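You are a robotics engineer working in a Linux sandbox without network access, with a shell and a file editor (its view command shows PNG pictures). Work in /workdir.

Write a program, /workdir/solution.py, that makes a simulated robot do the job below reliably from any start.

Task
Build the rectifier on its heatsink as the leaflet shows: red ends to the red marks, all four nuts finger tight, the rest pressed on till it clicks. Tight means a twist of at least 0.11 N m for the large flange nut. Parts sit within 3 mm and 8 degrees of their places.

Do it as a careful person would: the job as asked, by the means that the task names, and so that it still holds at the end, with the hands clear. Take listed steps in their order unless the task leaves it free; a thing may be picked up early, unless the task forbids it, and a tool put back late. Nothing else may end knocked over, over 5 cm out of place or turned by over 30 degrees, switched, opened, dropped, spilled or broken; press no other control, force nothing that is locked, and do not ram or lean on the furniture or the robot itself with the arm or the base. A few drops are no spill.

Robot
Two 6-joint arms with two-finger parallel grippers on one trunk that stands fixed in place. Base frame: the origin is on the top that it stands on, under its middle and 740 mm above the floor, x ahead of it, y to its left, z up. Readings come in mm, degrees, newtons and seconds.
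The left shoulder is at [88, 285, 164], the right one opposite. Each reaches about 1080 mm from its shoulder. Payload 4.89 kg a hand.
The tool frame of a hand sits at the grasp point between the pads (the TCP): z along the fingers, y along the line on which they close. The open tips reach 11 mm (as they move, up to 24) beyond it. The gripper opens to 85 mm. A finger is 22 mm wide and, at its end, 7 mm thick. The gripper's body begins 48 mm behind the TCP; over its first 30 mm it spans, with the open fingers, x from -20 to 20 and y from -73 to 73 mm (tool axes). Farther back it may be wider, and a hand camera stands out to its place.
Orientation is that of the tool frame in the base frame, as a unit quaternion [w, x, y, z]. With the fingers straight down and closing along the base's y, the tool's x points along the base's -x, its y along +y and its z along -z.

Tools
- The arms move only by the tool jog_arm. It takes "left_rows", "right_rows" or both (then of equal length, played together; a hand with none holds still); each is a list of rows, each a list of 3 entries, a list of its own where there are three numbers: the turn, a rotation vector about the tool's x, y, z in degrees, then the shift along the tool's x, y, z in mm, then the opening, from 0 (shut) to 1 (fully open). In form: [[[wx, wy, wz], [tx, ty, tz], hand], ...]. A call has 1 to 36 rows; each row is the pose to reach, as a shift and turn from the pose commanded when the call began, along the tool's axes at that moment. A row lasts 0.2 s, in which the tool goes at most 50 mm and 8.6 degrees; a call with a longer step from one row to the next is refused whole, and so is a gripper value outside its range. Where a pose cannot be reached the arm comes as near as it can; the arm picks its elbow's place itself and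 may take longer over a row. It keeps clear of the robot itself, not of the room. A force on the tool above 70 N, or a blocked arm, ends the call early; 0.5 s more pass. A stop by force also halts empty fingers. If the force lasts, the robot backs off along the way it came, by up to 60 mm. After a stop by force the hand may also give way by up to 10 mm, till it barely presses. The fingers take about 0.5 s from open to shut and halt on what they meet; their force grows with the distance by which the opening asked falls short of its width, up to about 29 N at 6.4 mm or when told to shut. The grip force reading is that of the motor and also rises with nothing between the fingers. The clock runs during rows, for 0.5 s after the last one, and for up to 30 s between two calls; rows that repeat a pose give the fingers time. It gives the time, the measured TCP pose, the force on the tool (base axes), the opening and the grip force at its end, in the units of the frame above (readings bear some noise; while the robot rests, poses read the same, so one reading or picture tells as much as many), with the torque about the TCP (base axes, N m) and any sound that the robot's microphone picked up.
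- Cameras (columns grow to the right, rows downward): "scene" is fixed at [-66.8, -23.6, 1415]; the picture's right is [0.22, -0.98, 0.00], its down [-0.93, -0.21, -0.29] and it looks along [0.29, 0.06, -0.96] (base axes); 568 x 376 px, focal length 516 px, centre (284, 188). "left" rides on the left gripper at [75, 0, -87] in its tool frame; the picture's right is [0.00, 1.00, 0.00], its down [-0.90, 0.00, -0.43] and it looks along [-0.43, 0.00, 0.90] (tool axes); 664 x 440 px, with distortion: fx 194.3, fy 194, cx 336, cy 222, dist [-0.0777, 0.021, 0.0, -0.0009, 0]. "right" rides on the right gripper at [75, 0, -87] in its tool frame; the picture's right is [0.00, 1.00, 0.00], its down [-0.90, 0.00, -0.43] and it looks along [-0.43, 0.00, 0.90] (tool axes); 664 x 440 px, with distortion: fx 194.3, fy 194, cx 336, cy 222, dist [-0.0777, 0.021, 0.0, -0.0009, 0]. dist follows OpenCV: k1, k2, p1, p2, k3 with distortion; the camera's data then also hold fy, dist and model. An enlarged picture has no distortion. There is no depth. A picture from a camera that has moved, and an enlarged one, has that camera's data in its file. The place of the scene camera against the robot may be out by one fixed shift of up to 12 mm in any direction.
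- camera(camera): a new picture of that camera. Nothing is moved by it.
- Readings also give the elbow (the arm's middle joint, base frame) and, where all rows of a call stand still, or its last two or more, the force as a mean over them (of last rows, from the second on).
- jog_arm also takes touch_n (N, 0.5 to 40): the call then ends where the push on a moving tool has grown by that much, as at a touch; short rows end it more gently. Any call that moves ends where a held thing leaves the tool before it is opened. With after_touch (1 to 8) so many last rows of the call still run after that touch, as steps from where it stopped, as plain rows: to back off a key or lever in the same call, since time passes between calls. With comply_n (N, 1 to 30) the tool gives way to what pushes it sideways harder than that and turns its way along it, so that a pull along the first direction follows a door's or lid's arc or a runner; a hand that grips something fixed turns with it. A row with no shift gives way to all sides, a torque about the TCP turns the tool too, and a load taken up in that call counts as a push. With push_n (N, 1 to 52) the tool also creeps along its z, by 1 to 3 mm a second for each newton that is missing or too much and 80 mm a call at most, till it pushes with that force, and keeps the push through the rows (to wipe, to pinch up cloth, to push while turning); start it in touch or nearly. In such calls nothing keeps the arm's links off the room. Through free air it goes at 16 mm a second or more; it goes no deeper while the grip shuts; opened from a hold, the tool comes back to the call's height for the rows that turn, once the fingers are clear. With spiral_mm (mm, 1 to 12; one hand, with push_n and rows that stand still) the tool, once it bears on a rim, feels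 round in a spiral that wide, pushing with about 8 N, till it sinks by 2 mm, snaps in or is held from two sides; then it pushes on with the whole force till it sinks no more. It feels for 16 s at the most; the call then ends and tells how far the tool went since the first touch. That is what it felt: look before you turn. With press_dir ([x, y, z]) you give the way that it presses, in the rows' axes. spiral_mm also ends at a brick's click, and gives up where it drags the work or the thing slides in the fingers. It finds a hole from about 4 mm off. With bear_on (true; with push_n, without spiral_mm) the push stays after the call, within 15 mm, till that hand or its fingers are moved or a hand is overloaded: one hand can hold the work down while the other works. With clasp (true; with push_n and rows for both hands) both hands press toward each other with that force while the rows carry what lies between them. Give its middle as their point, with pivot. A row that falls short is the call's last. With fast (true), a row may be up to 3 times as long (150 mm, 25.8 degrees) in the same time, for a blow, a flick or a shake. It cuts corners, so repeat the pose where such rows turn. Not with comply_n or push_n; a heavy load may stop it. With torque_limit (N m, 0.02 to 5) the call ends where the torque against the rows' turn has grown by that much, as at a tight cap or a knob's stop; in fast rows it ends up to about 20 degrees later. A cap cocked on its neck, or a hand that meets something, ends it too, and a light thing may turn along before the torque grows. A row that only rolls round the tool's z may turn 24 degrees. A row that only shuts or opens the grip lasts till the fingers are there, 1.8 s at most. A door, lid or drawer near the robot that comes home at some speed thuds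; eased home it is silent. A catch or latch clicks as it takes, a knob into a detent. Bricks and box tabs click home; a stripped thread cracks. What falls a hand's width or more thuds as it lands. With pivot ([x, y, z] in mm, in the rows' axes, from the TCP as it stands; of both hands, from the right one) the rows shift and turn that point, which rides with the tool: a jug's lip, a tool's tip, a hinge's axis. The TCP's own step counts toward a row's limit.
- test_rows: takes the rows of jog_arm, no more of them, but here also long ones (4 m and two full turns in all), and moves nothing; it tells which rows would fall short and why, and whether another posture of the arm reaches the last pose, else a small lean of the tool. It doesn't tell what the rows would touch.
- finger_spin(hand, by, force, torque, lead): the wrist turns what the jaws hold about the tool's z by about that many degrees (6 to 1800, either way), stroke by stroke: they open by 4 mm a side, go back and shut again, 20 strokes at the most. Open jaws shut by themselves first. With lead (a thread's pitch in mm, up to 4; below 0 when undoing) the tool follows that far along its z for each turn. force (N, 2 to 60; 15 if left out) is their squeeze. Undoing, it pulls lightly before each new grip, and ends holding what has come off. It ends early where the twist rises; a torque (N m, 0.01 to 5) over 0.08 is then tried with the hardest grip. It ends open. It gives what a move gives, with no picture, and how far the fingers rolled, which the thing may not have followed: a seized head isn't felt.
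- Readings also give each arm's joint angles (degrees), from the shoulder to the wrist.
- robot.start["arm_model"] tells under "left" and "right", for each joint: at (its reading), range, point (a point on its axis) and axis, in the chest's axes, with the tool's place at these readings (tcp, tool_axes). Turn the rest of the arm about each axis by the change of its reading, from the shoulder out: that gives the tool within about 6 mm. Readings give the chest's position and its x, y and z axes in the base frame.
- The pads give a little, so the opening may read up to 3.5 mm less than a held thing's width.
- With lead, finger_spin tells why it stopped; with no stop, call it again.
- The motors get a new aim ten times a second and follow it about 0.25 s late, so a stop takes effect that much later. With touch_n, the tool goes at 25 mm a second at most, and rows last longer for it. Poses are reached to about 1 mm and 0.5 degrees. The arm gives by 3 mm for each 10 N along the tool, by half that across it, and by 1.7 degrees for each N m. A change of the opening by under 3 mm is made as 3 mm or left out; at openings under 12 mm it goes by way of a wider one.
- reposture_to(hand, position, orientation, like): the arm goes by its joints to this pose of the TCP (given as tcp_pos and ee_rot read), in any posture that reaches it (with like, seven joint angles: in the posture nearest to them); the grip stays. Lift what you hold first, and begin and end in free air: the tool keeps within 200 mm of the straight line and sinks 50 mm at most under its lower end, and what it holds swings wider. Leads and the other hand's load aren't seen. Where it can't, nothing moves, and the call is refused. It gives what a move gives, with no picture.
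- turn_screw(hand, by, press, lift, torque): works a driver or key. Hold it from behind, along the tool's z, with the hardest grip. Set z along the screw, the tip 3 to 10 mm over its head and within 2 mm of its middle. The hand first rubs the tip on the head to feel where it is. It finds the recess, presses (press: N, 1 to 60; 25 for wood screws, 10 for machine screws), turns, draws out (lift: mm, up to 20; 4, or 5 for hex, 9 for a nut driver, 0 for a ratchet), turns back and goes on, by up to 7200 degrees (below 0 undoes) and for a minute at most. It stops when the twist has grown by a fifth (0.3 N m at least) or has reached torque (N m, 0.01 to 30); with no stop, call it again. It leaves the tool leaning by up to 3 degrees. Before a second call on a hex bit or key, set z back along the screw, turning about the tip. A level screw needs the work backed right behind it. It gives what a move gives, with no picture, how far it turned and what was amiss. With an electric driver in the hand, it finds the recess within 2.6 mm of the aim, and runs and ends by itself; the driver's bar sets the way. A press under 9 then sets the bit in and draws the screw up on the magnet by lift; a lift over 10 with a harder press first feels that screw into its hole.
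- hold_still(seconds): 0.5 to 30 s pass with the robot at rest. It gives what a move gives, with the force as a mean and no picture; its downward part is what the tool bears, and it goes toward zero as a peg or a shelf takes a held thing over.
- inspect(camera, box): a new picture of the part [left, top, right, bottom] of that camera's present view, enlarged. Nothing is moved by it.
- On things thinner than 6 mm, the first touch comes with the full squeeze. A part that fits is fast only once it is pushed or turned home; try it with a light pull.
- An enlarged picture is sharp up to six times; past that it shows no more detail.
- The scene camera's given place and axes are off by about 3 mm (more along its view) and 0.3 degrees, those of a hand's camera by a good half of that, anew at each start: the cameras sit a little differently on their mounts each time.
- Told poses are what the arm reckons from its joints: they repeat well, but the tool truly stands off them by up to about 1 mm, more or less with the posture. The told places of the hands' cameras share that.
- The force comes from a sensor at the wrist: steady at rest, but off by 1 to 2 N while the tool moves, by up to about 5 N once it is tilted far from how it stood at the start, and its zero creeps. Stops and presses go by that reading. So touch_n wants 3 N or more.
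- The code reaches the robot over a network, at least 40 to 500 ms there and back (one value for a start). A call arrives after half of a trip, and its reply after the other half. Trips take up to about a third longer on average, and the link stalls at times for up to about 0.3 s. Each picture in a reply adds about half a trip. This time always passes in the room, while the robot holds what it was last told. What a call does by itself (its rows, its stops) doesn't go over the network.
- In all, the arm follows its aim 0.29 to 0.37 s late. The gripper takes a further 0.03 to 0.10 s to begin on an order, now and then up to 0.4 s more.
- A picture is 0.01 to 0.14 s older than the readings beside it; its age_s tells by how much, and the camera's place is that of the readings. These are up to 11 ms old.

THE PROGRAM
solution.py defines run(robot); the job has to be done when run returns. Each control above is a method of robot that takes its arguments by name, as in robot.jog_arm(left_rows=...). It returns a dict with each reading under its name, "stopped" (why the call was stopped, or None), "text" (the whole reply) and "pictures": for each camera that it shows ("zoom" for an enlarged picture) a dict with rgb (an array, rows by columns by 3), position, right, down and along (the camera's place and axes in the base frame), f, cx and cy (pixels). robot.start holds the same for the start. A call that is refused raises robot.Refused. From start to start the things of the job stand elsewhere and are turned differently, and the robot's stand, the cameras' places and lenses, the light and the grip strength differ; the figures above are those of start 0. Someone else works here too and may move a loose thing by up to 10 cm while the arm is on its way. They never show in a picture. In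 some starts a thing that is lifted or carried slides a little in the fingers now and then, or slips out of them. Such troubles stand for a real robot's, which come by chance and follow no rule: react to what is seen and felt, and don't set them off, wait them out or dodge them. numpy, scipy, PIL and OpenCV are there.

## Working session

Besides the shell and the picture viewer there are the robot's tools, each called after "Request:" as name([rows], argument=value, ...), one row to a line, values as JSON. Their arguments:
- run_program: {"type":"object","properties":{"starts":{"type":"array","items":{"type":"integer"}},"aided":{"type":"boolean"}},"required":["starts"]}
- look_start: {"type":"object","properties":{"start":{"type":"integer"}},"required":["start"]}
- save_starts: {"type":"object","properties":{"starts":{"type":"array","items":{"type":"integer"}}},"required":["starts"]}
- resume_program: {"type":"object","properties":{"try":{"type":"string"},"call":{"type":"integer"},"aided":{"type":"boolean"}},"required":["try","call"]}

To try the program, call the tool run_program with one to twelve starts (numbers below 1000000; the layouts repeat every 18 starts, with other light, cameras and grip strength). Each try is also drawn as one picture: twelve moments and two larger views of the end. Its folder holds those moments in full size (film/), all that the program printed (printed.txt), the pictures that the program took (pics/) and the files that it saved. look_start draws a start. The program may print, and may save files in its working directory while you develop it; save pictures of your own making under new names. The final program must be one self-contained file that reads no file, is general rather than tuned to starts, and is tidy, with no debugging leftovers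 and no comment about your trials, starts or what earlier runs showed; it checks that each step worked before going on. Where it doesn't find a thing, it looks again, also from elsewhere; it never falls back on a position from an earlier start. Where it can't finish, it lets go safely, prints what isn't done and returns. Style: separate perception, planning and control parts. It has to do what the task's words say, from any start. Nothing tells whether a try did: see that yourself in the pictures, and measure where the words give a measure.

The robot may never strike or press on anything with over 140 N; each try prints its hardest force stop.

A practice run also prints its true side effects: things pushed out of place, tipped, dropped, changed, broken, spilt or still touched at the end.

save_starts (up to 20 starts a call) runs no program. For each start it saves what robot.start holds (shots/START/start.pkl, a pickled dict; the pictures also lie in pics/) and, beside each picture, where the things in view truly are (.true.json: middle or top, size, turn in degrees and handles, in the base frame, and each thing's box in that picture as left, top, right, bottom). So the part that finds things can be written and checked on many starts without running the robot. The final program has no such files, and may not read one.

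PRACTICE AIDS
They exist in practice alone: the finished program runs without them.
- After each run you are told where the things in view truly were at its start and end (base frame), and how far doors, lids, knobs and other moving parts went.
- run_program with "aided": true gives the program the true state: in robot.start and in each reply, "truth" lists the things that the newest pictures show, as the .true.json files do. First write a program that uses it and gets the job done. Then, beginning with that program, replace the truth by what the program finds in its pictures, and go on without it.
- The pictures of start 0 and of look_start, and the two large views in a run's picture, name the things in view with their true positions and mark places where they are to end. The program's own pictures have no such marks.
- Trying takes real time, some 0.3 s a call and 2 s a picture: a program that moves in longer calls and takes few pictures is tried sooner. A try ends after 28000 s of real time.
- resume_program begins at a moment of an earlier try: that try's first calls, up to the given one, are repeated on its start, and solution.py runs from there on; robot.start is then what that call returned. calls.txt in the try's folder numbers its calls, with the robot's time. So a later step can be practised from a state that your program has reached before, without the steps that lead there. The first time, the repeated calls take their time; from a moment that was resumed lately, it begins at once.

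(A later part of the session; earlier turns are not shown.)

```bash
cd /workdir; cat src/20_view.py src/22_fit.py src/24_plan.py src/27_measure.py src/27_search.py
```

```text
# ======================================================================================
# Perception: pictures, colours and the fitting of shapes
# ======================================================================================

class View:
    """One picture and its camera. `mount` corrects the told place of the camera."""

    def __init__(self, picture, mount=None, tool=None, opening=None):
        self.rgb = np.ascontiguousarray(picture["rgb"])
        self.height, self.width = self.rgb.shape[:2]
        axes = np.array([picture["right"], picture["down"], picture["along"]], float).T
        self.told = pose(picture["position"], Rotation.from_matrix(axes).as_matrix())
        self.mount = np.eye(4) if mount is None else mount
        self.focal = np.array([picture["f"], picture.get("fy", picture["f"])], float)
        self.centre = np.array([picture["cx"], picture["cy"]], float) - 0.5
        self.distortion = picture.get("dist")
        self.tool, self.opening = tool, opening
        self.smooth = cv2.GaussianBlur(self.rgb.astype(np.float32), (0, 0), 0.8)

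    @property
    def camera(self):
        return self.told @ self.mount

    @property
    def eye(self):
        return self.camera[:3, 3]

    def project(self, points):
        local = apply(inverse(self.camera), points)
        flat = local[..., :2] / np.maximum(local[..., 2:], 1.0)
        if self.distortion is not None:
            flat = distort(flat, self.distortion)
        return flat * self.focal + self.centre

    def ray(self, pixels):
        flat = (np.asarray(pixels, float) - self.centre) / self.focal
        if self.distortion is not None:
            seen = flat.copy()
            for _ in range(12):
                flat = flat + 0.7 * (seen - distort(flat, self.distortion))
        return np.concatenate([flat, np.ones_like(flat[..., :1])], -1) @ self.camera[:3, :3].T

    def on_level(self, pixels, z):
        """The points at height z that show at these pixels."""
        ray = self.ray(pixels)
        return self.eye + ray * (z - self.eye[2]) / np.minimum(ray[..., 2:], -1e-6)

    def contains(self, pixels, margin=0):
        return ((pixels >= margin) & (pixels <= np.array([self.width, self.height]) - 1 - margin)).all(-1)

    def scale(self, point):
        """Pixels per mm at a point."""
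        return self.focal[0] / max(apply(inverse(self.camera), point)[2], 1.0)


def distort(flat, coefficients):
    k1, k2, p1, p2, k3 = coefficients
    x, y = flat[..., 0], flat[..., 1]
    r2 = np.minimum(x * x + y * y, 9.0)
    gain = 1 + r2 * (k1 + r2 * (k2 + r2 * k3))
    return np.stack([x * gain + 2 * p1 * x * y + p2 * (r2 + 2 * x * x),
                     y * gain + p1 * (r2 + 2 * y * y) + 2 * p2 * x * y], -1)


def lookup(image, pixels):
    """Bilinear values of an image at pixels of shape (rows, columns, 2)."""
    return cv2.remap(image, pixels.astype(np.float32), None, cv2.INTER_LINEAR,
                     borderMode=cv2.BORDER_REPLICATE)


class EdgeMatch:
    """The edges of a shape at a pose, paired with the nearest edges of one picture."""

    def __init__(self, view, shape, where, reach, covers=()):
        self.view = view
        index = shape.visible(apply(inverse(where), view.eye))
        points = apply(where, shape.points[index])
        pixels = view.project(points)
        keep = view.contains(pixels, 3)
        for cover, cover_pose in covers:
            back = inverse(cover_pose)
            keep[keep] = ~cover.hides(apply(back, points[keep]), apply(back, view.eye))
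        self.index, self.points, pixels = index[keep], points[keep], pixels[keep]
        self.count = len(self.index)
        self.offset = self.strength = np.zeros(0)
        self.normals = self.targets = np.zeros((0, 2))
        if not self.count:
            return
        ahead = view.project(self.points + 0.2 * shape.tangents[self.index] @ where[:3, :3].T)
        along = unit(ahead - pixels)
        self.normals = np.c_[-along[:, 1], along[:, 0]]
        self.offset, self.strength = self._search(pixels, along, reach)
        self.targets = pixels + self.offset[:, None] * self.normals

    def _search(self, pixels, along, reach):
        steps = np.arange(-math.ceil(reach) - 2, math.ceil(reach) + 3)
        line = pixels[:, None] + steps[:, None] * self.normals[:, None]
        profile = np.mean([lookup(self.view.smooth, line + k * along[:, None])
                           for k in (-2, 0, 2)], 0)
        slope = np.linalg.norm(profile[:, 2:] - profile[:, :-2], axis=2)
        level = profile.mean(2)
        before, peak, after = slope[:, :-2], slope[:, 1:-1], slope[:, 2:]
        contrast = peak / (level[:, 2:-2] + 40.0)
        steps = steps[2:-2]
        merit = (np.sqrt(np.minimum(contrast, 0.25)) * ((peak >= before) & (peak > after))
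                 * (contrast > 0.03) * np.exp(-0.5 * (steps / (0.6 * reach + 0.5)) ** 2))
        rows, best = np.arange(len(pixels)), merit.argmax(1)
        before, peak, after = before[rows, best], peak[rows, best], after[rows, best]
        fine = 0.5 * (after - before) / np.maximum(2 * peak - before - after, 1e-6)
        strength = np.clip(contrast[rows, best] / 0.15, 0, 1) * (merit[rows, best] > 0)
        return steps[best] + np.clip(fine, -0.5, 0.5), strength

    def weights(self, reach):
        return self.strength * np.clip(1 - (self.offset / (1.2 * reach)) ** 2, 0, 1) ** 2

    def gradients(self):
        """How each pixel moves along its normal as its point moves in the camera's frame."""
        local = apply(inverse(self.view.camera), self.points)
        depth = local[:, 2:]
        sideways = self.normals * self.view.focal / depth
        return local, np.c_[sideways, -(sideways * local[:, :2] / depth).sum(1)]

    def pose_jacobian(self, pivot):
        push = self.gradients()[1] @ self.view.camera[:3, :3].T
        return np.c_[push, np.radians(np.cross(self.points - pivot, push))]

    def mount_jacobian(self):
        local, push = self.gradients()
        return -np.c_[push, np.radians(np.cross(local, push))]


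def nudged(where, step, pivot):
    """A pose shifted by step[:3] and turned by step[3:] about the pivot."""
    rotation = turn(step[3:])
    return pose(pivot + step[:3] + rotation @ (where[:3, 3] - pivot), rotation @ where[:3, :3])


EDGE_WEIGHT = 0.15
FINE_REACHES = (8, 6, 4, 3, 2, 2)


class Fit:
    """A fitted pose, with the share of the shape's visible edges that the pictures bear out."""

    def __init__(self, where, matches):
        self.pose = where
        self.count = sum(match.count for match in matches)
        good = sum(((np.abs(m.offset) < 1.2) & (m.strength > 0.2)).sum() for m in matches)
        self.share = good / max(self.count, 1)


def spread(shifts, turns, axes=np.eye(3)):
    """Information matrix of a pose known to within these shifts and turns along the axes."""
    both = np.kron(np.eye(2), axes)
    return both @ np.diag(1 / np.square(np.r_[shifts, turns])) @ both.T


def fit_pose(views, shape, start, information, reaches=FINE_REACHES, covers=None, prior=None):
    """Moves a shape till its edges lie on those of the pictures. `information` tells how well
    `prior` (or the start) is known; `covers` gives for a view what may hide the shape."""
    where, prior = start, start if prior is None else prior
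    for reach in (*reaches, None):
        matches = [EdgeMatch(view, shape, where, reach or 2, covers(view) if covers else ())
                   for view in views]
        pivot = apply(where, shape.middle)
        error = np.r_[pivot - apply(prior, shape.middle), turn_vector(where[:3, :3] @ prior[:3, :3].T)]
        normal, pull = information.copy(), -information @ error
        for match in matches:
            if match.count:
                jacobian = match.pose_jacobian(pivot)
                weights = match.weights(reach or 2) * EDGE_WEIGHT / max(1, (reach or 2) / 3) ** 2
                normal += jacobian.T @ (jacobian * weights[:, None])
                pull += jacobian.T @ (weights * match.offset)
        if reach is None:
            return Fit(where, matches)
        where = nudged(where, np.linalg.solve(normal, pull), pivot)


def fit_mount(views):
    """How the camera truly sits on its hand, from pictures of the hand's own pads: the correction
    of its told place, and the share of the pads' edges that bear it out."""
    known, fits = np.diag(1 / np.square([2.5] * 3 + [0.1] * 3)), []
    pads = [pads_shape(view.opening) for view in views]
    starts = itertools.product((0, -1.5, 1.5, -3, 3), (0, -2.5, 2.5), (0, -3.5, 3.5))
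    for start in sorted(starts, key=lambda start: np.linalg.norm(np.divide(start, (1.5, 2, 3)))):
        mount = np.r_[start, 0.0, 0, 0]
        for reach in (20, 14, 9, 6, 4, 3, 2, 2):
            normal, pull, matches = known.copy(), -known @ mount, []
            for view, shape in zip(views, pads):
                view.mount = pose(mount[:3], turn(mount[3:]))
                matches.append(EdgeMatch(view, shape, view.tool, reach))
                jacobian = matches[-1].mount_jacobian()
                weights = matches[-1].weights(reach) * EDGE_WEIGHT / max(1, reach / 3) ** 2 / len(views)
                normal += jacobian.T @ (jacobian * weights[:, None])
                pull += jacobian.T @ (weights * matches[-1].offset)
            mount = mount + np.linalg.solve(normal, pull)
        fits.append(Fit(pose(mount[:3], turn(mount[3:])), matches))
        if fits[-1].share > 0.86:
            break
    return max(fits, key=lambda fit: fit.share)


def reaches_for(view, point, distance):
    """Falling widths of search, in pixels, that find edges up to a distance in mm away."""
    widest = max(distance * view.scale(point), 4.0)
    return (*np.geomspace(widest, 2, math.ceil(math.log(widest / 2, 1.45)) + 1), 2)


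def hand_cover(view):
    """The gripper that carries a view's camera, as something that hides what lies behind."""
    if view.tool is None:
        return []
    return [(fingers_shape(round(view.opening)), view.tool)]


@functools.lru_cache(maxsize=None)
def fingers_shape(width):
    solids = hand_shape(width).solids
    return Shape(solids[:1] + solids[3:], spacing=50.0)


class PlanView(View):
    """Pictures taken from one place, joined into one that looks straight down on a part of the
    bench. The first picture takes in all the others and sets their brightness."""

    def __init__(self, views, low, high, pixel_size):
        first = views[0]
        columns, rows = np.ceil((np.asarray(high) - low) / pixel_size).astype(int)
        super().__init__({"rgb": np.zeros((rows, columns, 3), np.float32), "position": first.eye,
                          "right": X, "down": -Y, "along": -Z, "f": first.eye[2] / pixel_size,
                          "cx": (first.eye[0] - low[0]) / pixel_size,
                          "cy": (high[1] - first.eye[1]) / pixel_size},
                         tool=first.tool, opening=first.opening)
        self.pixel_size = pixel_size
        coarse = self.on_level(8.0 * pixel_grid(columns // 8 + 2, rows // 8 + 2), 0.0)
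        fine = pixel_grid(columns, rows) / 8
        total = np.zeros((rows, columns), np.float32)
        for view in views:
            pixels = lookup(view.project(coarse).astype(np.float32), fine)
            colours = lookup(view.rgb.astype(np.float32), pixels)
            inside = np.minimum(pixels, np.float32([view.width - 1, view.height - 1]) - pixels)
            weight = np.clip(np.minimum(inside[..., 0], inside[..., 1]) / 12, 0, 1)
            samples = colours[::6, ::6]
            if view is first:
                reference, weight = samples, weight * 1e-3
            else:
                usable = ((weight[::6, ::6] > 0) & (np.minimum(samples, reference).min(2) > 35)
                          & (np.maximum(samples, reference).max(2) < 240))
                if usable.any():
                    colours = colours * np.median(reference[usable] / samples[usable], 0)
            self.rgb += colours * weight[..., None]
            total += weight
        self.rgb /= np.maximum(total, 1e-9)[..., None]
        self.smooth = cv2.GaussianBlur(self.rgb, (0, 0), 0.8)
        self.seen = total > 0


def pixel_grid(columns, rows):
    return np.dstack(np.meshgrid(np.arange(columns, dtype=np.float32), np.arange(rows, dtype=np.float32)))


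def fill(image, pixels, value):
    """Paints the convex outline of some pixels."""
    corners = cv2.convexHull(np.round(np.clip(pixels, -2e4, 2e4) * 8).astype(np.int32))
    cv2.fillConvexPoly(image, corners, value, shift=3)


def bench_colour(rgb, usable):
    """The colour of the bare bench at every pixel, shadows and all."""
    small = cv2.resize(rgb, None, fx=0.125, fy=0.125, interpolation=cv2.INTER_AREA)
    usable = cv2.resize(usable.astype(np.float32), small.shape[1::-1], interpolation=cv2.INTER_AREA) > 0.9
    logs = np.log(small + 4)
    tint = logs - logs.mean(2, keepdims=True)
    usable &= (np.abs(tint).max(2) < 0.25) & (small.min(2) > 25) & (small.max(2) < 250)
    if not usable.any():
        return np.full_like(rgb, 128)
    samples = np.c_[tint[usable] / 0.025, logs[usable].mean(1) / 0.25]
    tried = samples[::len(samples) // 60 + 1]
    centre = tried[np.argmax((np.linalg.norm(tried[:, None] - samples, axis=2) < 1).sum(1))]
    usable &= np.linalg.norm(tint / 0.025 - centre[:3], axis=2) < 2.6
    field = np.broadcast_to(np.median(logs[usable], 0), logs.shape)
    for blur, tolerance in ((14, 0.7), (6, 0.3), (3, 0.14)):
        weight = (usable & (np.abs((logs - field).mean(2)) < tolerance)).astype(np.float32)
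        field = field + (cv2.GaussianBlur((logs - field) * weight[..., None], (0, 0), blur)
                         / (cv2.GaussianBlur(weight, (0, 0), blur)[..., None] + 0.02))
    return cv2.resize(np.exp(field) - 4, rgb.shape[1::-1], interpolation=cv2.INTER_LINEAR)


def examine(view, thing, kinds, tumbled, spheres, fixtures):
    """The part of one of these kinds that a close picture shows where a thing is expected, or None."""
    corners = view.on_level(view.project(thing.hull), 0.0)[:, :2]
    plan = PlanView([view], corners.min(0) - 40, corners.max(0) + 40,
                    max(0.2, (np.ptp(corners, axis=0).max() + 80) / 500))
    finder = Finder(plan, spheres, fixtures)
    found = [finder.refine(thing.kind, thing.pose), *finder.parts(kinds, tumbled, thing.level)]
    near = [other for other in found if np.linalg.norm(other.middle - thing.middle) < thing.kind.shape.radius + 15]
    best = max(near, key=lambda other: other.quality + 0.04 * (other.pose[2, 2] > 0.9))
    return best if best.quality > LEAST_FIND + 0.05 else None


def fit_lying(view, thing):
    """The fit of a part whose pose on the bench is nearly known."""
    propped = thing.kind.unsteady
    information = spread((1.5, 1.5, 1.0 if propped else 0.3),
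                         (*[1.0 if propped else 0.2] * 2, 2.0 if thing.kind.period else 0.01))
    return fit_pose([view], thing.kind.shape, thing.pose, information,
                    reaches_for(view, thing.middle, 2.5), hand_cover)


def fit_held(view, kind, held):
    """The fit of a part between the fingers. It may have slid or turned in the plane of the pads."""
    expected, axes = view.tool @ held, view.tool[:3, :3]
    pivot = apply(view.tool, Z * 18)
    reaches = reaches_for(view, pivot, 2.0)
    steady = fit_pose([view], kind.shape, expected, spread((0.8, 0.5, 0.6), (0.5, 0.7, 0.5), axes),
                      reaches, hand_cover)
    if steady.share > 0.7:
        return steady
    loose, best = spread((3, 0.5, 3), (1, 8, 0.7), axes), steady
    for swing in (0, 12, 24, 36, 48, 60, 75, 90):
        fits = [fit_pose([view], kind.shape, nudged(expected, np.r_[axes @ (x, 0, z), axes[:, 1] * angle], pivot),
                         loose, reaches, hand_cover)
                for x in (0, -4, 4) for z in (0, 4, 9) for angle in {swing, -swing}]
        best = max(best, *fits, key=lambda fit: fit.share)
        if swing and best.share > 0.52:
            break
    return best if best.share > steady.share + 0.1 else steady


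def fit_work(view, done, heatsink, covers, distance):
    """The fit of the heatsink with the parts on it, known to within a distance."""
    return fit_pose([view], assembly_shape(done), heatsink,
                    spread((distance / 2, distance / 2, 0.4), (0.1, 0.1, distance / 6)),
                    reaches_for(view, heatsink[:3, 3], distance), lambda view: hand_cover(view) + covers)


def fit_placed(view, kind, place, others):
    """The fit of a part that should sit in its place."""
    yaw = {0: 0.01, 60: 20.0}.get(kind.period, 1.5)
    starts = [place]
    if kind is NUT:
        starts = [place @ pose(Z * rise, turn(Z * angle)) for angle in (0, 20, 40) for rise in (0, 3, 6.5)]
    return max((fit_pose([view], kind.shape, start, spread((0.8, 0.8, 1.5), (1, 1, yaw)),
                         reaches_for(view, place[:3, 3], 2.5), lambda view: hand_cover(view) + others)
                for start in starts), key=lambda fit: fit.share)


def edge_field(rgb):
    """For each pixel the direction of its edge, as a vector at twice the angle, up to 1 long."""
    dx, dy = (cv2.Sobel(rgb, -1, k, 1 - k) / 4 for k in (1, 0))
    field = np.dstack([(dy * dy - dx * dx).sum(2), -2 * (dx * dy).sum(2)])
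    size = np.linalg.norm(field, axis=2)
    return field * (ramp(np.sqrt(size) / (rgb.mean(2) + 40), 0.03, 0.2) / (size + 1e-6))[..., None]


def drawn_edges(view, shape, where):
    """The pixels of a shape's visible edges, and their directions as in an edge field."""
    index = shape.visible(apply(inverse(where), view.eye))
    points = apply(where, shape.points[index])
    pixels = view.project(points)
    x, y = unit(view.project(points + 0.2 * shape.tangents[index] @ where[:3, :3].T) - pixels).T
    return pixels, np.c_[x * x - y * y, 2 * x * y]


def all_ups(kind):
    """Directions in a part's frame, evenly spread, but for those that its symmetry repeats."""
    for slope in np.radians(np.arange(0, 181, 22.5)):
        count = max(1, round((kind.period or 1) / 25 * math.sin(slope)))
        for angle in np.radians(np.arange(count) * kind.period / count):
            yield np.array([math.sin(slope) * math.cos(angle), math.sin(slope) * math.sin(angle), math.cos(slope)])


class Search:
    """Looks for a part that may lie in any pose near a spot: leaning on something, or on the work.
    What the work itself shows in the picture does not count for it."""

    def __init__(self, view, kind, spot, reach, bench, spheres):
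        self.kind, self.bench, self.height = kind, bench, spot[2]
        shrink = max(1, round(kind.shape.radius ** 0.6 / 3.2))
        middle = view.on_level(view.project(spot), 0.0)[:2]
        growth = view.eye[2] / (view.eye[2] - spot[2])
        half = (reach + kind.shape.radius) * growth + 10
        fine = PlanView([view], middle - half, middle + half, 0.5 * growth)
        self.plan = PlanView([view], middle - half, middle + half, 0.5 * growth * shrink)
        finder, work = Finder(fine, spheres, bench.fixtures()), assembly_shape(bench.done)
        masks, whole = stencils(work, bench.heatsink, fine.project, finder.open.shape)
        explained = ~finder.free & (finder.maps["white"] > 0.5)
        for colour, mask in masks.items():
            explained |= (cv2.dilate(mask.view(np.uint8), np.ones((7, 7), np.uint8)) > 0) & (finder.maps[colour] > 0.3)
        fresh = finder.open.astype(np.uint8)
        for column, row in drawn_edges(fine, work, bench.heatsink)[0].round().astype(int):
            cv2.circle(fresh, (column, row), 3, 0, -1)
        for shape, where in bench.fitted():
            if shape is NUT.shape:
                fill(fresh, fine.project(apply(where, shape.hull)), 0)

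        def small(image):
            return cv2.resize(image.astype(np.float32), self.plan.rgb.shape[1::-1], interpolation=cv2.INTER_AREA)

        field = edge_field(cv2.GaussianBlur(fine.rgb, (0, 0), 0.5 * shrink)) * shrink ** 0
        self.field = cv2.GaussianBlur(small(field * fresh[..., None]), (0, 0), 0.7)
        self.evidence = {colour: small((2 * image - 1) * (finder.open & ~explained))
                         for colour, image in finder.maps.items()}
        self.finder, self.fine = finder, fine

    def guesses(self, count):
        """The poses that explain most of the edges and colours, judged from a coarse picture."""
        shape, plan = self.kind.shape, self.plan
        below = np.r_[plan.eye[:2], self.height]
        size = math.ceil(1.1 * shape.radius * plan.scale(below)) + 2
        centre, colours = plan.project(below), [*{solid.colour for solid in shape.solids} - {None}]
        image = np.dstack([self.field, *(self.evidence[colour] for colour in colours)])
        spectra = np.fft.rfft2(np.moveaxis(image, 2, 0))
        found = []
        for up in all_ups(self.kind):
            upright = resting(self.kind, up, 0, below)
            upright = shifted(upright, below - apply(upright, shape.middle))
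            pixels, directions = drawn_edges(plan, shape, upright)
            pattern = np.zeros((2 * size + 1, 2 * size + 1, image.shape[2]), np.float32)
            column, row = (pixels - centre + size).round().astype(int).T
            pattern[row, column, :2] = directions
            pattern[..., :2] /= len(set(zip(row, column))) ** 0.7
            masks, whole = stencils(shape, upright, lambda p: plan.project(p) - centre + size, pattern.shape[:2])
            for k, colour in enumerate(colours, 2):
                pattern[..., k] = COLOUR_WEIGHT * masks.get(colour, 0) / whole.sum() ** 0.7
            span = (self.kind.period or 1) if abs(up[2]) > 0.99 else 360
            for yaw in np.arange(0, span, min(15, 500 / shape.radius)):
                rotation = cv2.getRotationMatrix2D((size, size), yaw, 1)
                layers = [cv2.warpAffine(pattern[..., k], rotation, pattern.shape[:2]) for k in range(image.shape[2])]
                c, s = math.cos(math.radians(2 * yaw)), math.sin(math.radians(2 * yaw))
                layers[:2] = c * layers[0] + s * layers[1], c * layers[1] - s * layers[0]
                score = sum(cv2.matchTemplate(image[..., k], layer, cv2.TM_CCORR) for k, layer in enumerate(layers))
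                _, gain, _, corner = cv2.minMaxLoc(score)
                found.append((gain, np.add(corner, size), turn(Z * yaw) @ upright[:3, :3]))
        found.sort(key=lambda guess: -guess[0])
        chosen = []
        for gain, pixel, rotation in found:
            near = [other for _, spot, other in chosen if np.linalg.norm(spot - pixel) < 0.5 * size]
            if len(chosen) < count and len(near) < 0.6 * count and all(
                    np.linalg.norm(turn_vector(rotation @ other.T)) > 20 for other in near):
                chosen.append((gain, pixel, rotation))
        return [(gain, self.lowered(pixel, rotation)) for gain, pixel, rotation in chosen]

    def lowered(self, pixel, rotation):
        """The pose of the part along a line of sight at which it meets the bench or the work."""
        shape, sight = self.kind.shape, unit(self.plan.ray(pixel))
        rotation = turn(np.degrees(np.cross(-Z, sight))) @ rotation
        for height in np.arange(130 + shape.radius / 2, 0, -2.0):
            where = pose(self.plan.on_level(pixel, height) - rotation @ shape.middle, rotation)
            if (apply(where, shape.hull)[:, 2].min() < -1
                    or any(shape_gap(shape, where, other, there, 1.0) < -1.5 for other, there in self.bench.fixtures())):
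                break
        return where


COLOUR_WEIGHT = 0.15
```

```bash
cd /workdir; cat src/26_find.py src/28_bench.py src/36_lookout.py
```

```text
def ramp(value, zero, one):
    return np.clip((value - zero) / (one - zero), 0, 1)


def colour_maps(rgb, bench):
    """For each colour of the parts, how well every pixel agrees with it (0 to 1)."""
    red, green, blue = cv2.split(np.log((rgb + 4) / (bench + 4)).astype(np.float32))
    light = np.maximum(np.maximum(red, green), blue)
    tint, hue = cv2.cartToPolar(red - green, blue - green, angleInDegrees=True)

    def hued(middle, width, least):
        return ramp(np.abs(wrap(hue - middle)), width + 3, width - 3) * ramp(tint, 0.6 * least, 1.2 * least)

    pale = ramp(tint, 0.24, 0.14)
    maps = {"red": hued(5, 24, 0.28), "yellow": hued(-90, 13, 0.5), "blue": hued(140, 28, 0.34),
            "wood": hued(-63, 12, 0.22), "white": pale * ramp(light, 0.12, 0.3),
            "black": ramp(tint, 0.4, 0.25) * ramp(light, -0.2, -0.55),
            "thing": ramp(np.hypot(tint / 0.06, light / 0.2), 0.7, 1.3)}
    glare = (np.maximum(0.5 * ramp(light, 0.35, 0.55), 0.8 * ramp(rgb[..., 0], 225, 245))
             * (1 - np.maximum(maps["red"], maps["yellow"])))
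    maps["copper"] = np.maximum(hued(-38, 16, 0.26), glare)
    maps["brass"] = np.maximum(hued(-66, 14, 0.18), glare)
    maps["steel"] = np.maximum(hued(145, 35, 0.085) * ramp(tint, 0.55, 0.4), 0.8 * maps["white"])
    maps["hole"] = np.maximum(ramp(light, -0.15, -0.45), 0.4 * maps["steel"])
    return maps


class Thing:
    """A part of some kind at a pose. `quality` tells how well the pictures bore it out."""

    def __init__(self, kind, where, quality=1.0):
        self.kind, self.pose, self.quality = kind, where, quality

    @property
    def middle(self):
        return apply(self.pose, self.kind.shape.middle)

    @property
    def hull(self):
        return apply(self.pose, self.kind.shape.hull)

    @property
    def level(self):
        """The height of what it lies on."""
        lowest = self.hull[:, 2].min()
        return lowest if lowest > 10 else 0.0


def resting(kind, up, yaw, spot):
    """The pose of a part that lies with one direction up, its middle straight over a spot."""
    axis = np.cross(up, Z)
    tip_over = turn((unit(axis) if axis.any() else X) * angle_between(up, Z))
    rotation = turn(Z * yaw) @ tip_over
    middle = rotation @ kind.shape.middle
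    return pose(spot - [middle[0], middle[1], (kind.shape.hull @ rotation[2]).min()], rotation)


def stencils(shape, where, project, size):
    """How a shape looks from above: a mask for each of its colours, and one for all of it."""
    patches = [(apply(where, solid.points), solid.colour) for solid in shape.solids]
    patches.sort(key=lambda patch: round(patch[0][:, 2].mean()))
    patches += [(apply(where, mark.points), mark.colour) for mark in shape.marks
                if mark.colour and where[2, :3] @ mark.normal > 0.7]
    colours = list({colour for _, colour in patches})
    labels = np.zeros(size, np.uint8)
    for points, colour in patches:
        fill(labels, project(points), 1 + colours.index(colour))
    return {colour: labels == 1 + k for k, colour in enumerate(colours) if colour}, labels > 0


CLEAR_FIND, LEAST_FIND = 0.75, 0.5


class Finder:
    """Finds the parts in a plan view. `free` is where they are still looked for."""

    def __init__(self, plan, spheres, fixtures=()):
        self.plan = plan
        hidden = (~plan.seen).astype(np.uint8)
        for *centre, radius in spheres[spheres[:, 2] + spheres[:, 3] < plan.eye[2] - 30]:
            sight = unit(centre - plan.eye)
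            across = unit(np.cross(sight, Y))
            rim = circle(radius, sides=12) @ np.array([across, np.cross(sight, across)])
            fill(hidden, plan.project(centre + rim), 1)
        for shape, where in hand_cover(plan):
            for solid in shape.solids:
                fill(hidden, plan.project(apply(where, solid.points)), 1)
        self.open = hidden == 0
        self.free = self.open.copy()
        for shape, where in fixtures:
            self.block_out(shape, where, 3.0)
        self.maps = colour_maps(plan.smooth, bench_colour(plan.smooth, self.free))

    def block_out(self, shape, where, margin=2.0):
        mask = np.zeros(self.free.shape, np.uint8)
        for solid in shape.solids:
            fill(mask, self.plan.project(apply(where, solid.points)), 1)
        size = 2 * round(margin / self.plan.pixel_size) + 1
        self.free &= cv2.dilate(mask, np.ones((size, size), np.uint8)) == 0

    def keep_to(self, outline):
        mask = np.zeros(self.free.shape, np.uint8)
        fill(mask, self.plan.project(outline), 1)
        self.free &= mask > 0

    def shows(self, points, mask=None):
        """Which of the points lie in the part of the picture that is open to view."""
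        pixels = self.plan.project(points)
        mask = self.open if mask is None else mask
        inside = self.plan.contains(pixels) & (points[..., 2] < self.plan.eye[2])
        column, row = np.where(inside[..., None], pixels, 0).round().astype(int).transpose(-1, *range(pixels.ndim - 1))
        return inside & mask[row, column]

    def misses(self, thing):
        """Whether the spot of a thing is in clear view, and it is not there."""
        return self.shows(thing.hull, self.free).all() and self.agreement(thing.kind, thing.pose) < 0.25

    def blobs(self, colour, usable, least_width=0):
        """Areas (mm^2), middles, half sizes and masks of the patches of a colour, largest first."""
        mask = ((self.maps[colour] > 0.55) & usable).astype(np.uint8)
        mask = cv2.morphologyEx(mask, cv2.MORPH_CLOSE, np.ones((3, 3), np.uint8))
        size = round(least_width / self.plan.pixel_size / 2) * 2 + 1
        mask = cv2.morphologyEx(mask, cv2.MORPH_OPEN, np.ones((size, size), np.uint8))
        _, labels, stats, _ = cv2.connectedComponentsWithStats(mask)
        for k in 1 + np.argsort(-stats[1:, 4]):
            yield (stats[k, 4] * self.plan.pixel_size ** 2, stats[k, :2] + stats[k, 2:4] // 2,
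                   stats[k, 2:4].max() / 2, lambda k=k: labels == k)

    def heatsink(self):
        """The heatsink's fit, by its two red marks, or None."""
        marks = [self.plan.on_level(middle, HEATSINK_TOP) for area, middle, *_
                 in self.blobs("red", self.open) if 110 < area < 420]
        fits = []
        for a, b in itertools.permutations(marks, 2):
            if abs(np.linalg.norm(b - a) - 72) < 6:
                start = pose((a + b) / 2, turn(Z * heading(b - a))) @ pose((0, 57, 0))
                fits.append(fit_pose([self.plan], HEATSINK, start, spread((4, 4, 0.5), (0.1, 0.1, 3)),
                                     covers=hand_cover))
        best = max(fits, key=lambda fit: fit.share, default=None)
        return best if best and best.share > 0.45 and best.count > 200 else None

    def parts(self, kinds=KINDS, tumbled=(), level=0.0):
        """The parts of these kinds that lie at about a level. Those of a tumbled kind may lie
        any way up. Clear finds come first, doubtful ones share out what is left."""
        found, doubtful = [], []
        for colour, rivals in itertools.groupby(kinds, lambda kind: kind.colour):
            rivals, untried = list(rivals), np.ones_like(self.free)
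            lies = [(kind, up) for kind in rivals for up in kind.ups
                    if up is Z or kind in tumbled or kind.unsteady]
            for _ in range(12):
                blobs = self.blobs(colour, self.free & untried, rivals[0].least_width)
                area, middle, half, mask = next(blobs, (0,) * 4)
                if area < rivals[0].least_area:
                    break
                thing = self.identify(lies, middle, half, level)
                if thing and thing.quality > CLEAR_FIND:
                    found.append(thing)
                    self.block_out(thing.kind.shape, thing.pose)
                else:
                    doubtful += [thing] if thing else []
                    untried &= ~mask()
        for thing in sorted(doubtful, key=lambda thing: -thing.quality * thing.kind.shape.radius ** 0.1):
            if self.agreement(thing.kind, thing.pose) > 0.3:
                found.append(thing)
                self.block_out(thing.kind.shape, thing.pose)
        return found

    def _evidence(self, colour, middle, half):
        """A cut-out round a pixel: 1 for the colour, -1 against it, 0 where that isn't known."""
        cut = [cv2.remap(image, pixel_grid(2 * half, 2 * half) + np.float32(middle - half), None,
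                         cv2.INTER_NEAREST) for image in (self.maps[colour], self.free.view(np.uint8))]
        return (2 * cut[0] - 1) * cut[1]

    def identify(self, lies, middle, half, level):
        """The part that best explains a patch round a pixel, given as (kind, up) what it may be."""
        radius = lies[0][0].shape.radius / self.plan.pixel_size
        if half > 3 * radius:
            return None
        things = [self.refine(kind, where) for kind, where in self._guesses(lies, middle, half, level)]
        best = max(things, key=lambda thing: thing.quality + 0.06 * (thing.pose[2, 2] > 0.9))
        return best if best.quality > LEAST_FIND else None

    def _guesses(self, lies, middle, half, level):
        """The few resting poses that explain the colours round a pixel best."""
        radius = lies[0][0].shape.radius / self.plan.pixel_size
        step = max(1, round(radius / 22))
        size = round(1.25 * radius / step) + 3
        play = round(min(half, radius) * 0.6 / step) + 3
        reach = size + play

        @functools.lru_cache(maxsize=None)
        def evidence(colour):
            return cv2.resize(self._evidence(colour, middle, reach * step), (2 * reach, 2 * reach),
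                              interpolation=cv2.INTER_AREA)

        guesses = []
        for kind, up in lies:
            height = level + apply(resting(kind, up, 0, np.zeros(3)), kind.shape.middle)[2]
            spot = np.r_[self.plan.on_level(middle, height)[:2], level]
            span = (kind.period or 1) if abs(up[2]) > 0.99 else 360
            for yaw in np.arange(0, span, min(15, 400 / kind.shape.radius)):
                masks, whole = stencils(kind.shape, resting(kind, up, yaw, spot),
                                        lambda p: (self.plan.project(p) - middle + 0.5) / step + size - 0.5,
                                        (2 * size, 2 * size))
                masks = {colour: mask.astype(np.float32) for colour, mask in masks.items()}
                score = sum(cv2.matchTemplate(evidence(colour), mask, cv2.TM_CCORR)
                            for colour, mask in masks.items())
                _, gain, _, corner = cv2.minMaxLoc(score)
                pixel = middle + (np.array(corner) - play) * step
                spot_there = np.r_[self.plan.on_level(pixel, height)[:2], level]
                guesses.append((gain, kind, tuple(up), yaw, spot_there))
        guesses.sort(key=lambda guess: -guess[0])
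        chosen = []
        for gain, kind, up, yaw, spot in guesses:
            period = (kind.period or 1) if abs(up[2]) > 0.99 else 360
            if (gain >= guesses[0][0] - 0.3 * abs(guesses[0][0]) and len(chosen) < 6
                    and not any(kind is k and up == u and abs(wrap(yaw - y, period)) < 25
                                for k, u, y, _ in chosen)):
                chosen.append((kind, up, yaw, spot))
        return [(kind, resting(kind, np.array(up), yaw, spot)) for kind, up, yaw, spot in chosen]

    def refine(self, kind, start):
        """The part fitted near a pose: lying flat, or else propped on something."""
        reach = min(12.0, max(4.0, kind.shape.radius / 9 / self.plan.pixel_size))
        reaches = (reach, 0.7 * reach, *FINE_REACHES[2:])
        flat = fit_pose([self.plan], kind.shape, start, spread((4, 4, 0.3), (0.3, 0.3, 8)), reaches, hand_cover)
        fits = [(flat.share, flat)]
        if kind.shape.radius > 40:
            free = fit_pose([self.plan], kind.shape, flat.pose, spread((8, 8, 8), (8, 8, 8)), reaches, hand_cover)
            fits.append((free.share - 0.06, free))
        share, fit = max(fits, key=lambda pair: pair[0])
        return Thing(kind, fit.pose, math.sqrt(max(share, 0) * self.agreement(kind, fit.pose)))

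    def agreement(self, kind, where):
        """How well the colours on and round a part agree with a pose of it (0 to 1)."""
        middle = self.plan.project(apply(where, kind.shape.middle)).round()
        half = round(1.4 * kind.shape.radius / self.plan.pixel_size) + 8
        masks, whole = stencils(kind.shape, where, lambda p: self.plan.project(p) - middle + half,
                                (2 * half, 2 * half))
        evidence = {colour: self._evidence(colour, middle, half) for colour in {*masks, kind.colour}}
        known = evidence[kind.colour] != 0
        if not any(mask.any() for mask in masks.values()) or known[whole].mean() < 0.6:
            return 0.0
        shares = [(mask.sum() ** 0.5, 0.5 + 0.5 * evidence[colour][mask].mean())
                  for colour, mask in masks.items() if mask.any()]
        weights, shares = np.array(shares).T
        inside = np.exp(np.average(np.log(0.1 + 0.9 * shares), weights=weights))
        distance = cv2.distanceTransform((~whole).view(np.uint8), cv2.DIST_L2, 3) * self.plan.pixel_size
        around = np.maximum(evidence[kind.colour][(distance > 1.5) & (distance < 5)], 0).mean()
        return float(np.clip(inside - (0.5 if kind.colour == "black" else 1.2) * around, 0, 1))


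class LeafletFinder:
    """Gathers, picture by picture, where the lower edge of the leaflet behind the heatsink runs."""

    def __init__(self, heatsink):
        self.frames = [heatsink @ pose((0, distance, -HEATSINK_TOP), turn(Z * yaw))
                       for yaw in range(-9, 10) for distance in range(140, 270, 3)]
        self.along = np.arange(-380, 381, 5.0)
        self.votes = np.zeros((len(self.frames), len(self.along)))

    def add(self, finder):
        line = self.along[:, None] * X
        sides = []
        for offsets in ((3, 7, 14), (-3, -7, -14)):
            points = [np.array([apply(frame, line + Y * offset) for frame in self.frames]) for offset in offsets]
            sides.append((np.mean([lookup(finder.maps["thing"], finder.plan.project(p)) for p in points], 0),
                          finder.shows(points[-1])))
        (behind, open_behind), (before, open_before) = sides
        self.votes += (behind - before - 0.35) * open_behind * open_before

    def best(self):
        """The pose of the middle of that edge, or None while too little of it was seen."""
        sums = cv2.boxFilter(self.votes, -1, (round(LEAFLET_WIDTH / 5) + 1, 1), normalize=False,
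                             borderType=cv2.BORDER_CONSTANT) - np.abs(self.along) / 1000
        row, column = np.unravel_index(sums.argmax(), sums.shape)
        return self.frames[row] @ pose(self.along[column] * X) if sums.max() > 8 else None


class Bench:
    """What is known of the work place: the heatsink, the leaflet, the loose things, how many
    steps are done, and how often each cell of the bench has been looked at."""

    def __init__(self, heatsink):
        self.origin = self.heatsink = heatsink
        self.leaflet_finder, self.leaflet = LeafletFinder(heatsink), None
        self.loose, self.refuted, self.tumbled, self.done = [], [], set(), 0
        self.mishaps, self.stirred = [], False
        x, y = np.meshgrid(np.arange(-600, 521, 20.0), np.arange(-360, 401, 20.0))
        outside = (np.abs(x) > 112) | (np.abs(y) > 82)
        self.cells = apply(heatsink, np.c_[x[outside], y[outside], np.full(outside.sum(), -HEATSINK_TOP)])
        self.odds = np.where((np.abs(x + 10) < 450) & (y > -300) & (y < 240), 1.0, 0.05)[outside]
        self.looks = np.zeros(len(self.cells))

    @property
    def outline(self):
        """The part of the bench that belongs to this job."""
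        return apply(self.origin, np.c_[oblong(1260, 790, -115, 25), np.full(4, -HEATSINK_TOP)])

    def place(self, step):
        return self.heatsink @ step.place

    def fitted(self):
        return [(step.kind.shape, self.place(step)) for step in STEPS[:self.done]]

    def fixtures(self):
        """The things that stay where they are, as (shape, pose)."""
        leaflet = [] if self.leaflet is None else [(LEAFLET, self.leaflet)]
        return [(HEATSINK_BODY, self.heatsink), *self.fitted(), *leaflet]

    def left(self, kind):
        """How many things of a kind are still loose."""
        return kind.count - sum(step.kind is kind for step in STEPS[:self.done])

    def known(self, kind):
        """The likeliest finds of a kind, no more than there can be."""
        things = sorted((thing for thing in self.loose if thing.kind is kind), key=lambda t: -t.quality)
        return things[:self.left(kind)]

    def obstacles(self, but=None):
        return self.fixtures() + [(kind.shape, thing.pose) for kind in KINDS
                                  for thing in self.known(kind) if thing is not but]

    def add(self, thing):
        """Takes in a find, unless a better one stands in the same spot."""
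        thing.quality -= 0.1 * sum(kind is thing.kind and np.linalg.norm(spot - thing.middle) < 15
                                   for kind, spot in self.refuted)
        rivals = [other for other in self.loose if np.linalg.norm((other.middle - thing.middle)[:2])
                  < (0.4 * thing.kind.shape.radius + 8 if other.kind.colour == thing.kind.colour else 9)
                  and (other.kind is LINK_REST) == (thing.kind is LINK_REST)]
        if all(thing.quality > other.quality - 0.03 for other in rivals):
            self.loose = [other for other in self.loose if other not in rivals] + [thing]

    def remove(self, thing):
        """A thing has left its spot, so what it hid has not been seen."""
        self.loose.remove(thing)
        under = apply(inverse(thing.pose), self.cells) - thing.kind.shape.middle
        self.looks[(np.abs(under) < (thing.kind.shape.high - thing.kind.shape.low) / 2 + 12).all(1)] = 0

    def suspect(self, spot, radius):
        """Something may have turned up near a spot."""
        near = np.linalg.norm(self.cells[:, :2] - spot[:2], axis=1) < radius
        self.looks[near], self.stirred = -1, True

    def lose(self, kind, spot):
        """A part has got away near a spot, and may lie any way up."""
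        self.tumbled.add(kind)
        self.suspect(spot, 150)

    def mishaps_near(self, side, tool):
        """How often an arm has already failed at about this pose."""
        return sum(side == other and max(np.divide(gap(tool, there), (12, 12))) < 1
                   for other, there in self.mishaps)

    def wanted(self):
        """How much is to be gained from a look at each cell."""
        return self.odds * 0.12 ** self.looks


LOOKOUT_HEIGHT = 390.0
TILE = 280.0


def in_sight(view, spheres, covers, points):
    """Which points on the bench show from above in a hand camera's whole picture."""
    lengths = np.linalg.norm(points - view.eye, axis=1)
    seen = view.contains(view.project(points), 12) & (view.eye[2] - points[:, 2] > 0.68 * lengths)
    centres, radii = spheres[:, :3] - view.eye, spheres[:, 3:] + 12
    below = centres[:, 2] < -60
    along = centres[below] @ unit(points[seen] - view.eye).T
    seen[seen] = ((centres[below] ** 2).sum(1)[:, None] - along ** 2 > radii[below] ** 2).all(0)
    for shape, where in covers:
        back = inverse(where)
        seen[seen] = ~shape.hides(apply(back, points[seen]), apply(back, view.eye))
    return seen


def best_lookout(planner, lenses, used):
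    """The side and tool pose from which most is seen of what is still wanted.
    `lenses` gives for a side the function that predicts its picture."""
    bench, options = planner.bench, []
    wanted = bench.wanted()
    chosen = wanted > 0.01 * wanted.max()
    covers = [(HEATSINK_BODY, bench.heatsink)] + ([] if bench.leaflet is None else [(LEAFLET, bench.leaflet)])
    for side, x, y, yaw in itertools.product(lenses, (-150, -40, 70), range(-360, 481, 120), (0, 90, -90, 180)):
        tool = pose((*(bench.heatsink[:2, 3] + (x, y)), LOOKOUT_HEIGHT), pointing_down(yaw))
        linkage = planner.linkages[side]
        space, posture = Space(linkage, planner.room, planner.parked[side, 0]), linkage.posture(tool)
        if space.clearance(posture) < TRAVEL_MARGIN or any(max(gap(tool, old)) < 20 for old in used):
            continue
        seen = in_sight(lenses[side](tool), np.vstack([MAST, space.other, *linkage.spheres(posture)[:3]]),
                        [(fingers_shape(round(FULL_OPENING)), tool), *covers], bench.cells[chosen])
        worth = (1.0 if side == planner.active else 0.8) * (1 - abs(yaw) / 1200)
        options.append((worth * wanted[chosen][seen].sum(), side, tool))
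    return max(options, key=lambda option: option[0])[1:]


def tiles_over(points, weights):
    """The corners of the squares that take in most of the weighted points."""
    order = np.argsort(-weights)
    chosen = points[order[:np.searchsorted(np.cumsum(weights[order]), 0.95 * weights.sum()) + 1], :2]
    low, high = chosen.min(0) - 40, chosen.max(0) + 40
    counts = np.ceil((high - low) / TILE).astype(int)
    size = (high - low) / counts
    return low, high, [np.c_[oblong(*size, *(low + size * np.add(index, 0.5))), np.zeros(4)]
                       for index in np.ndindex(*counts)]
```

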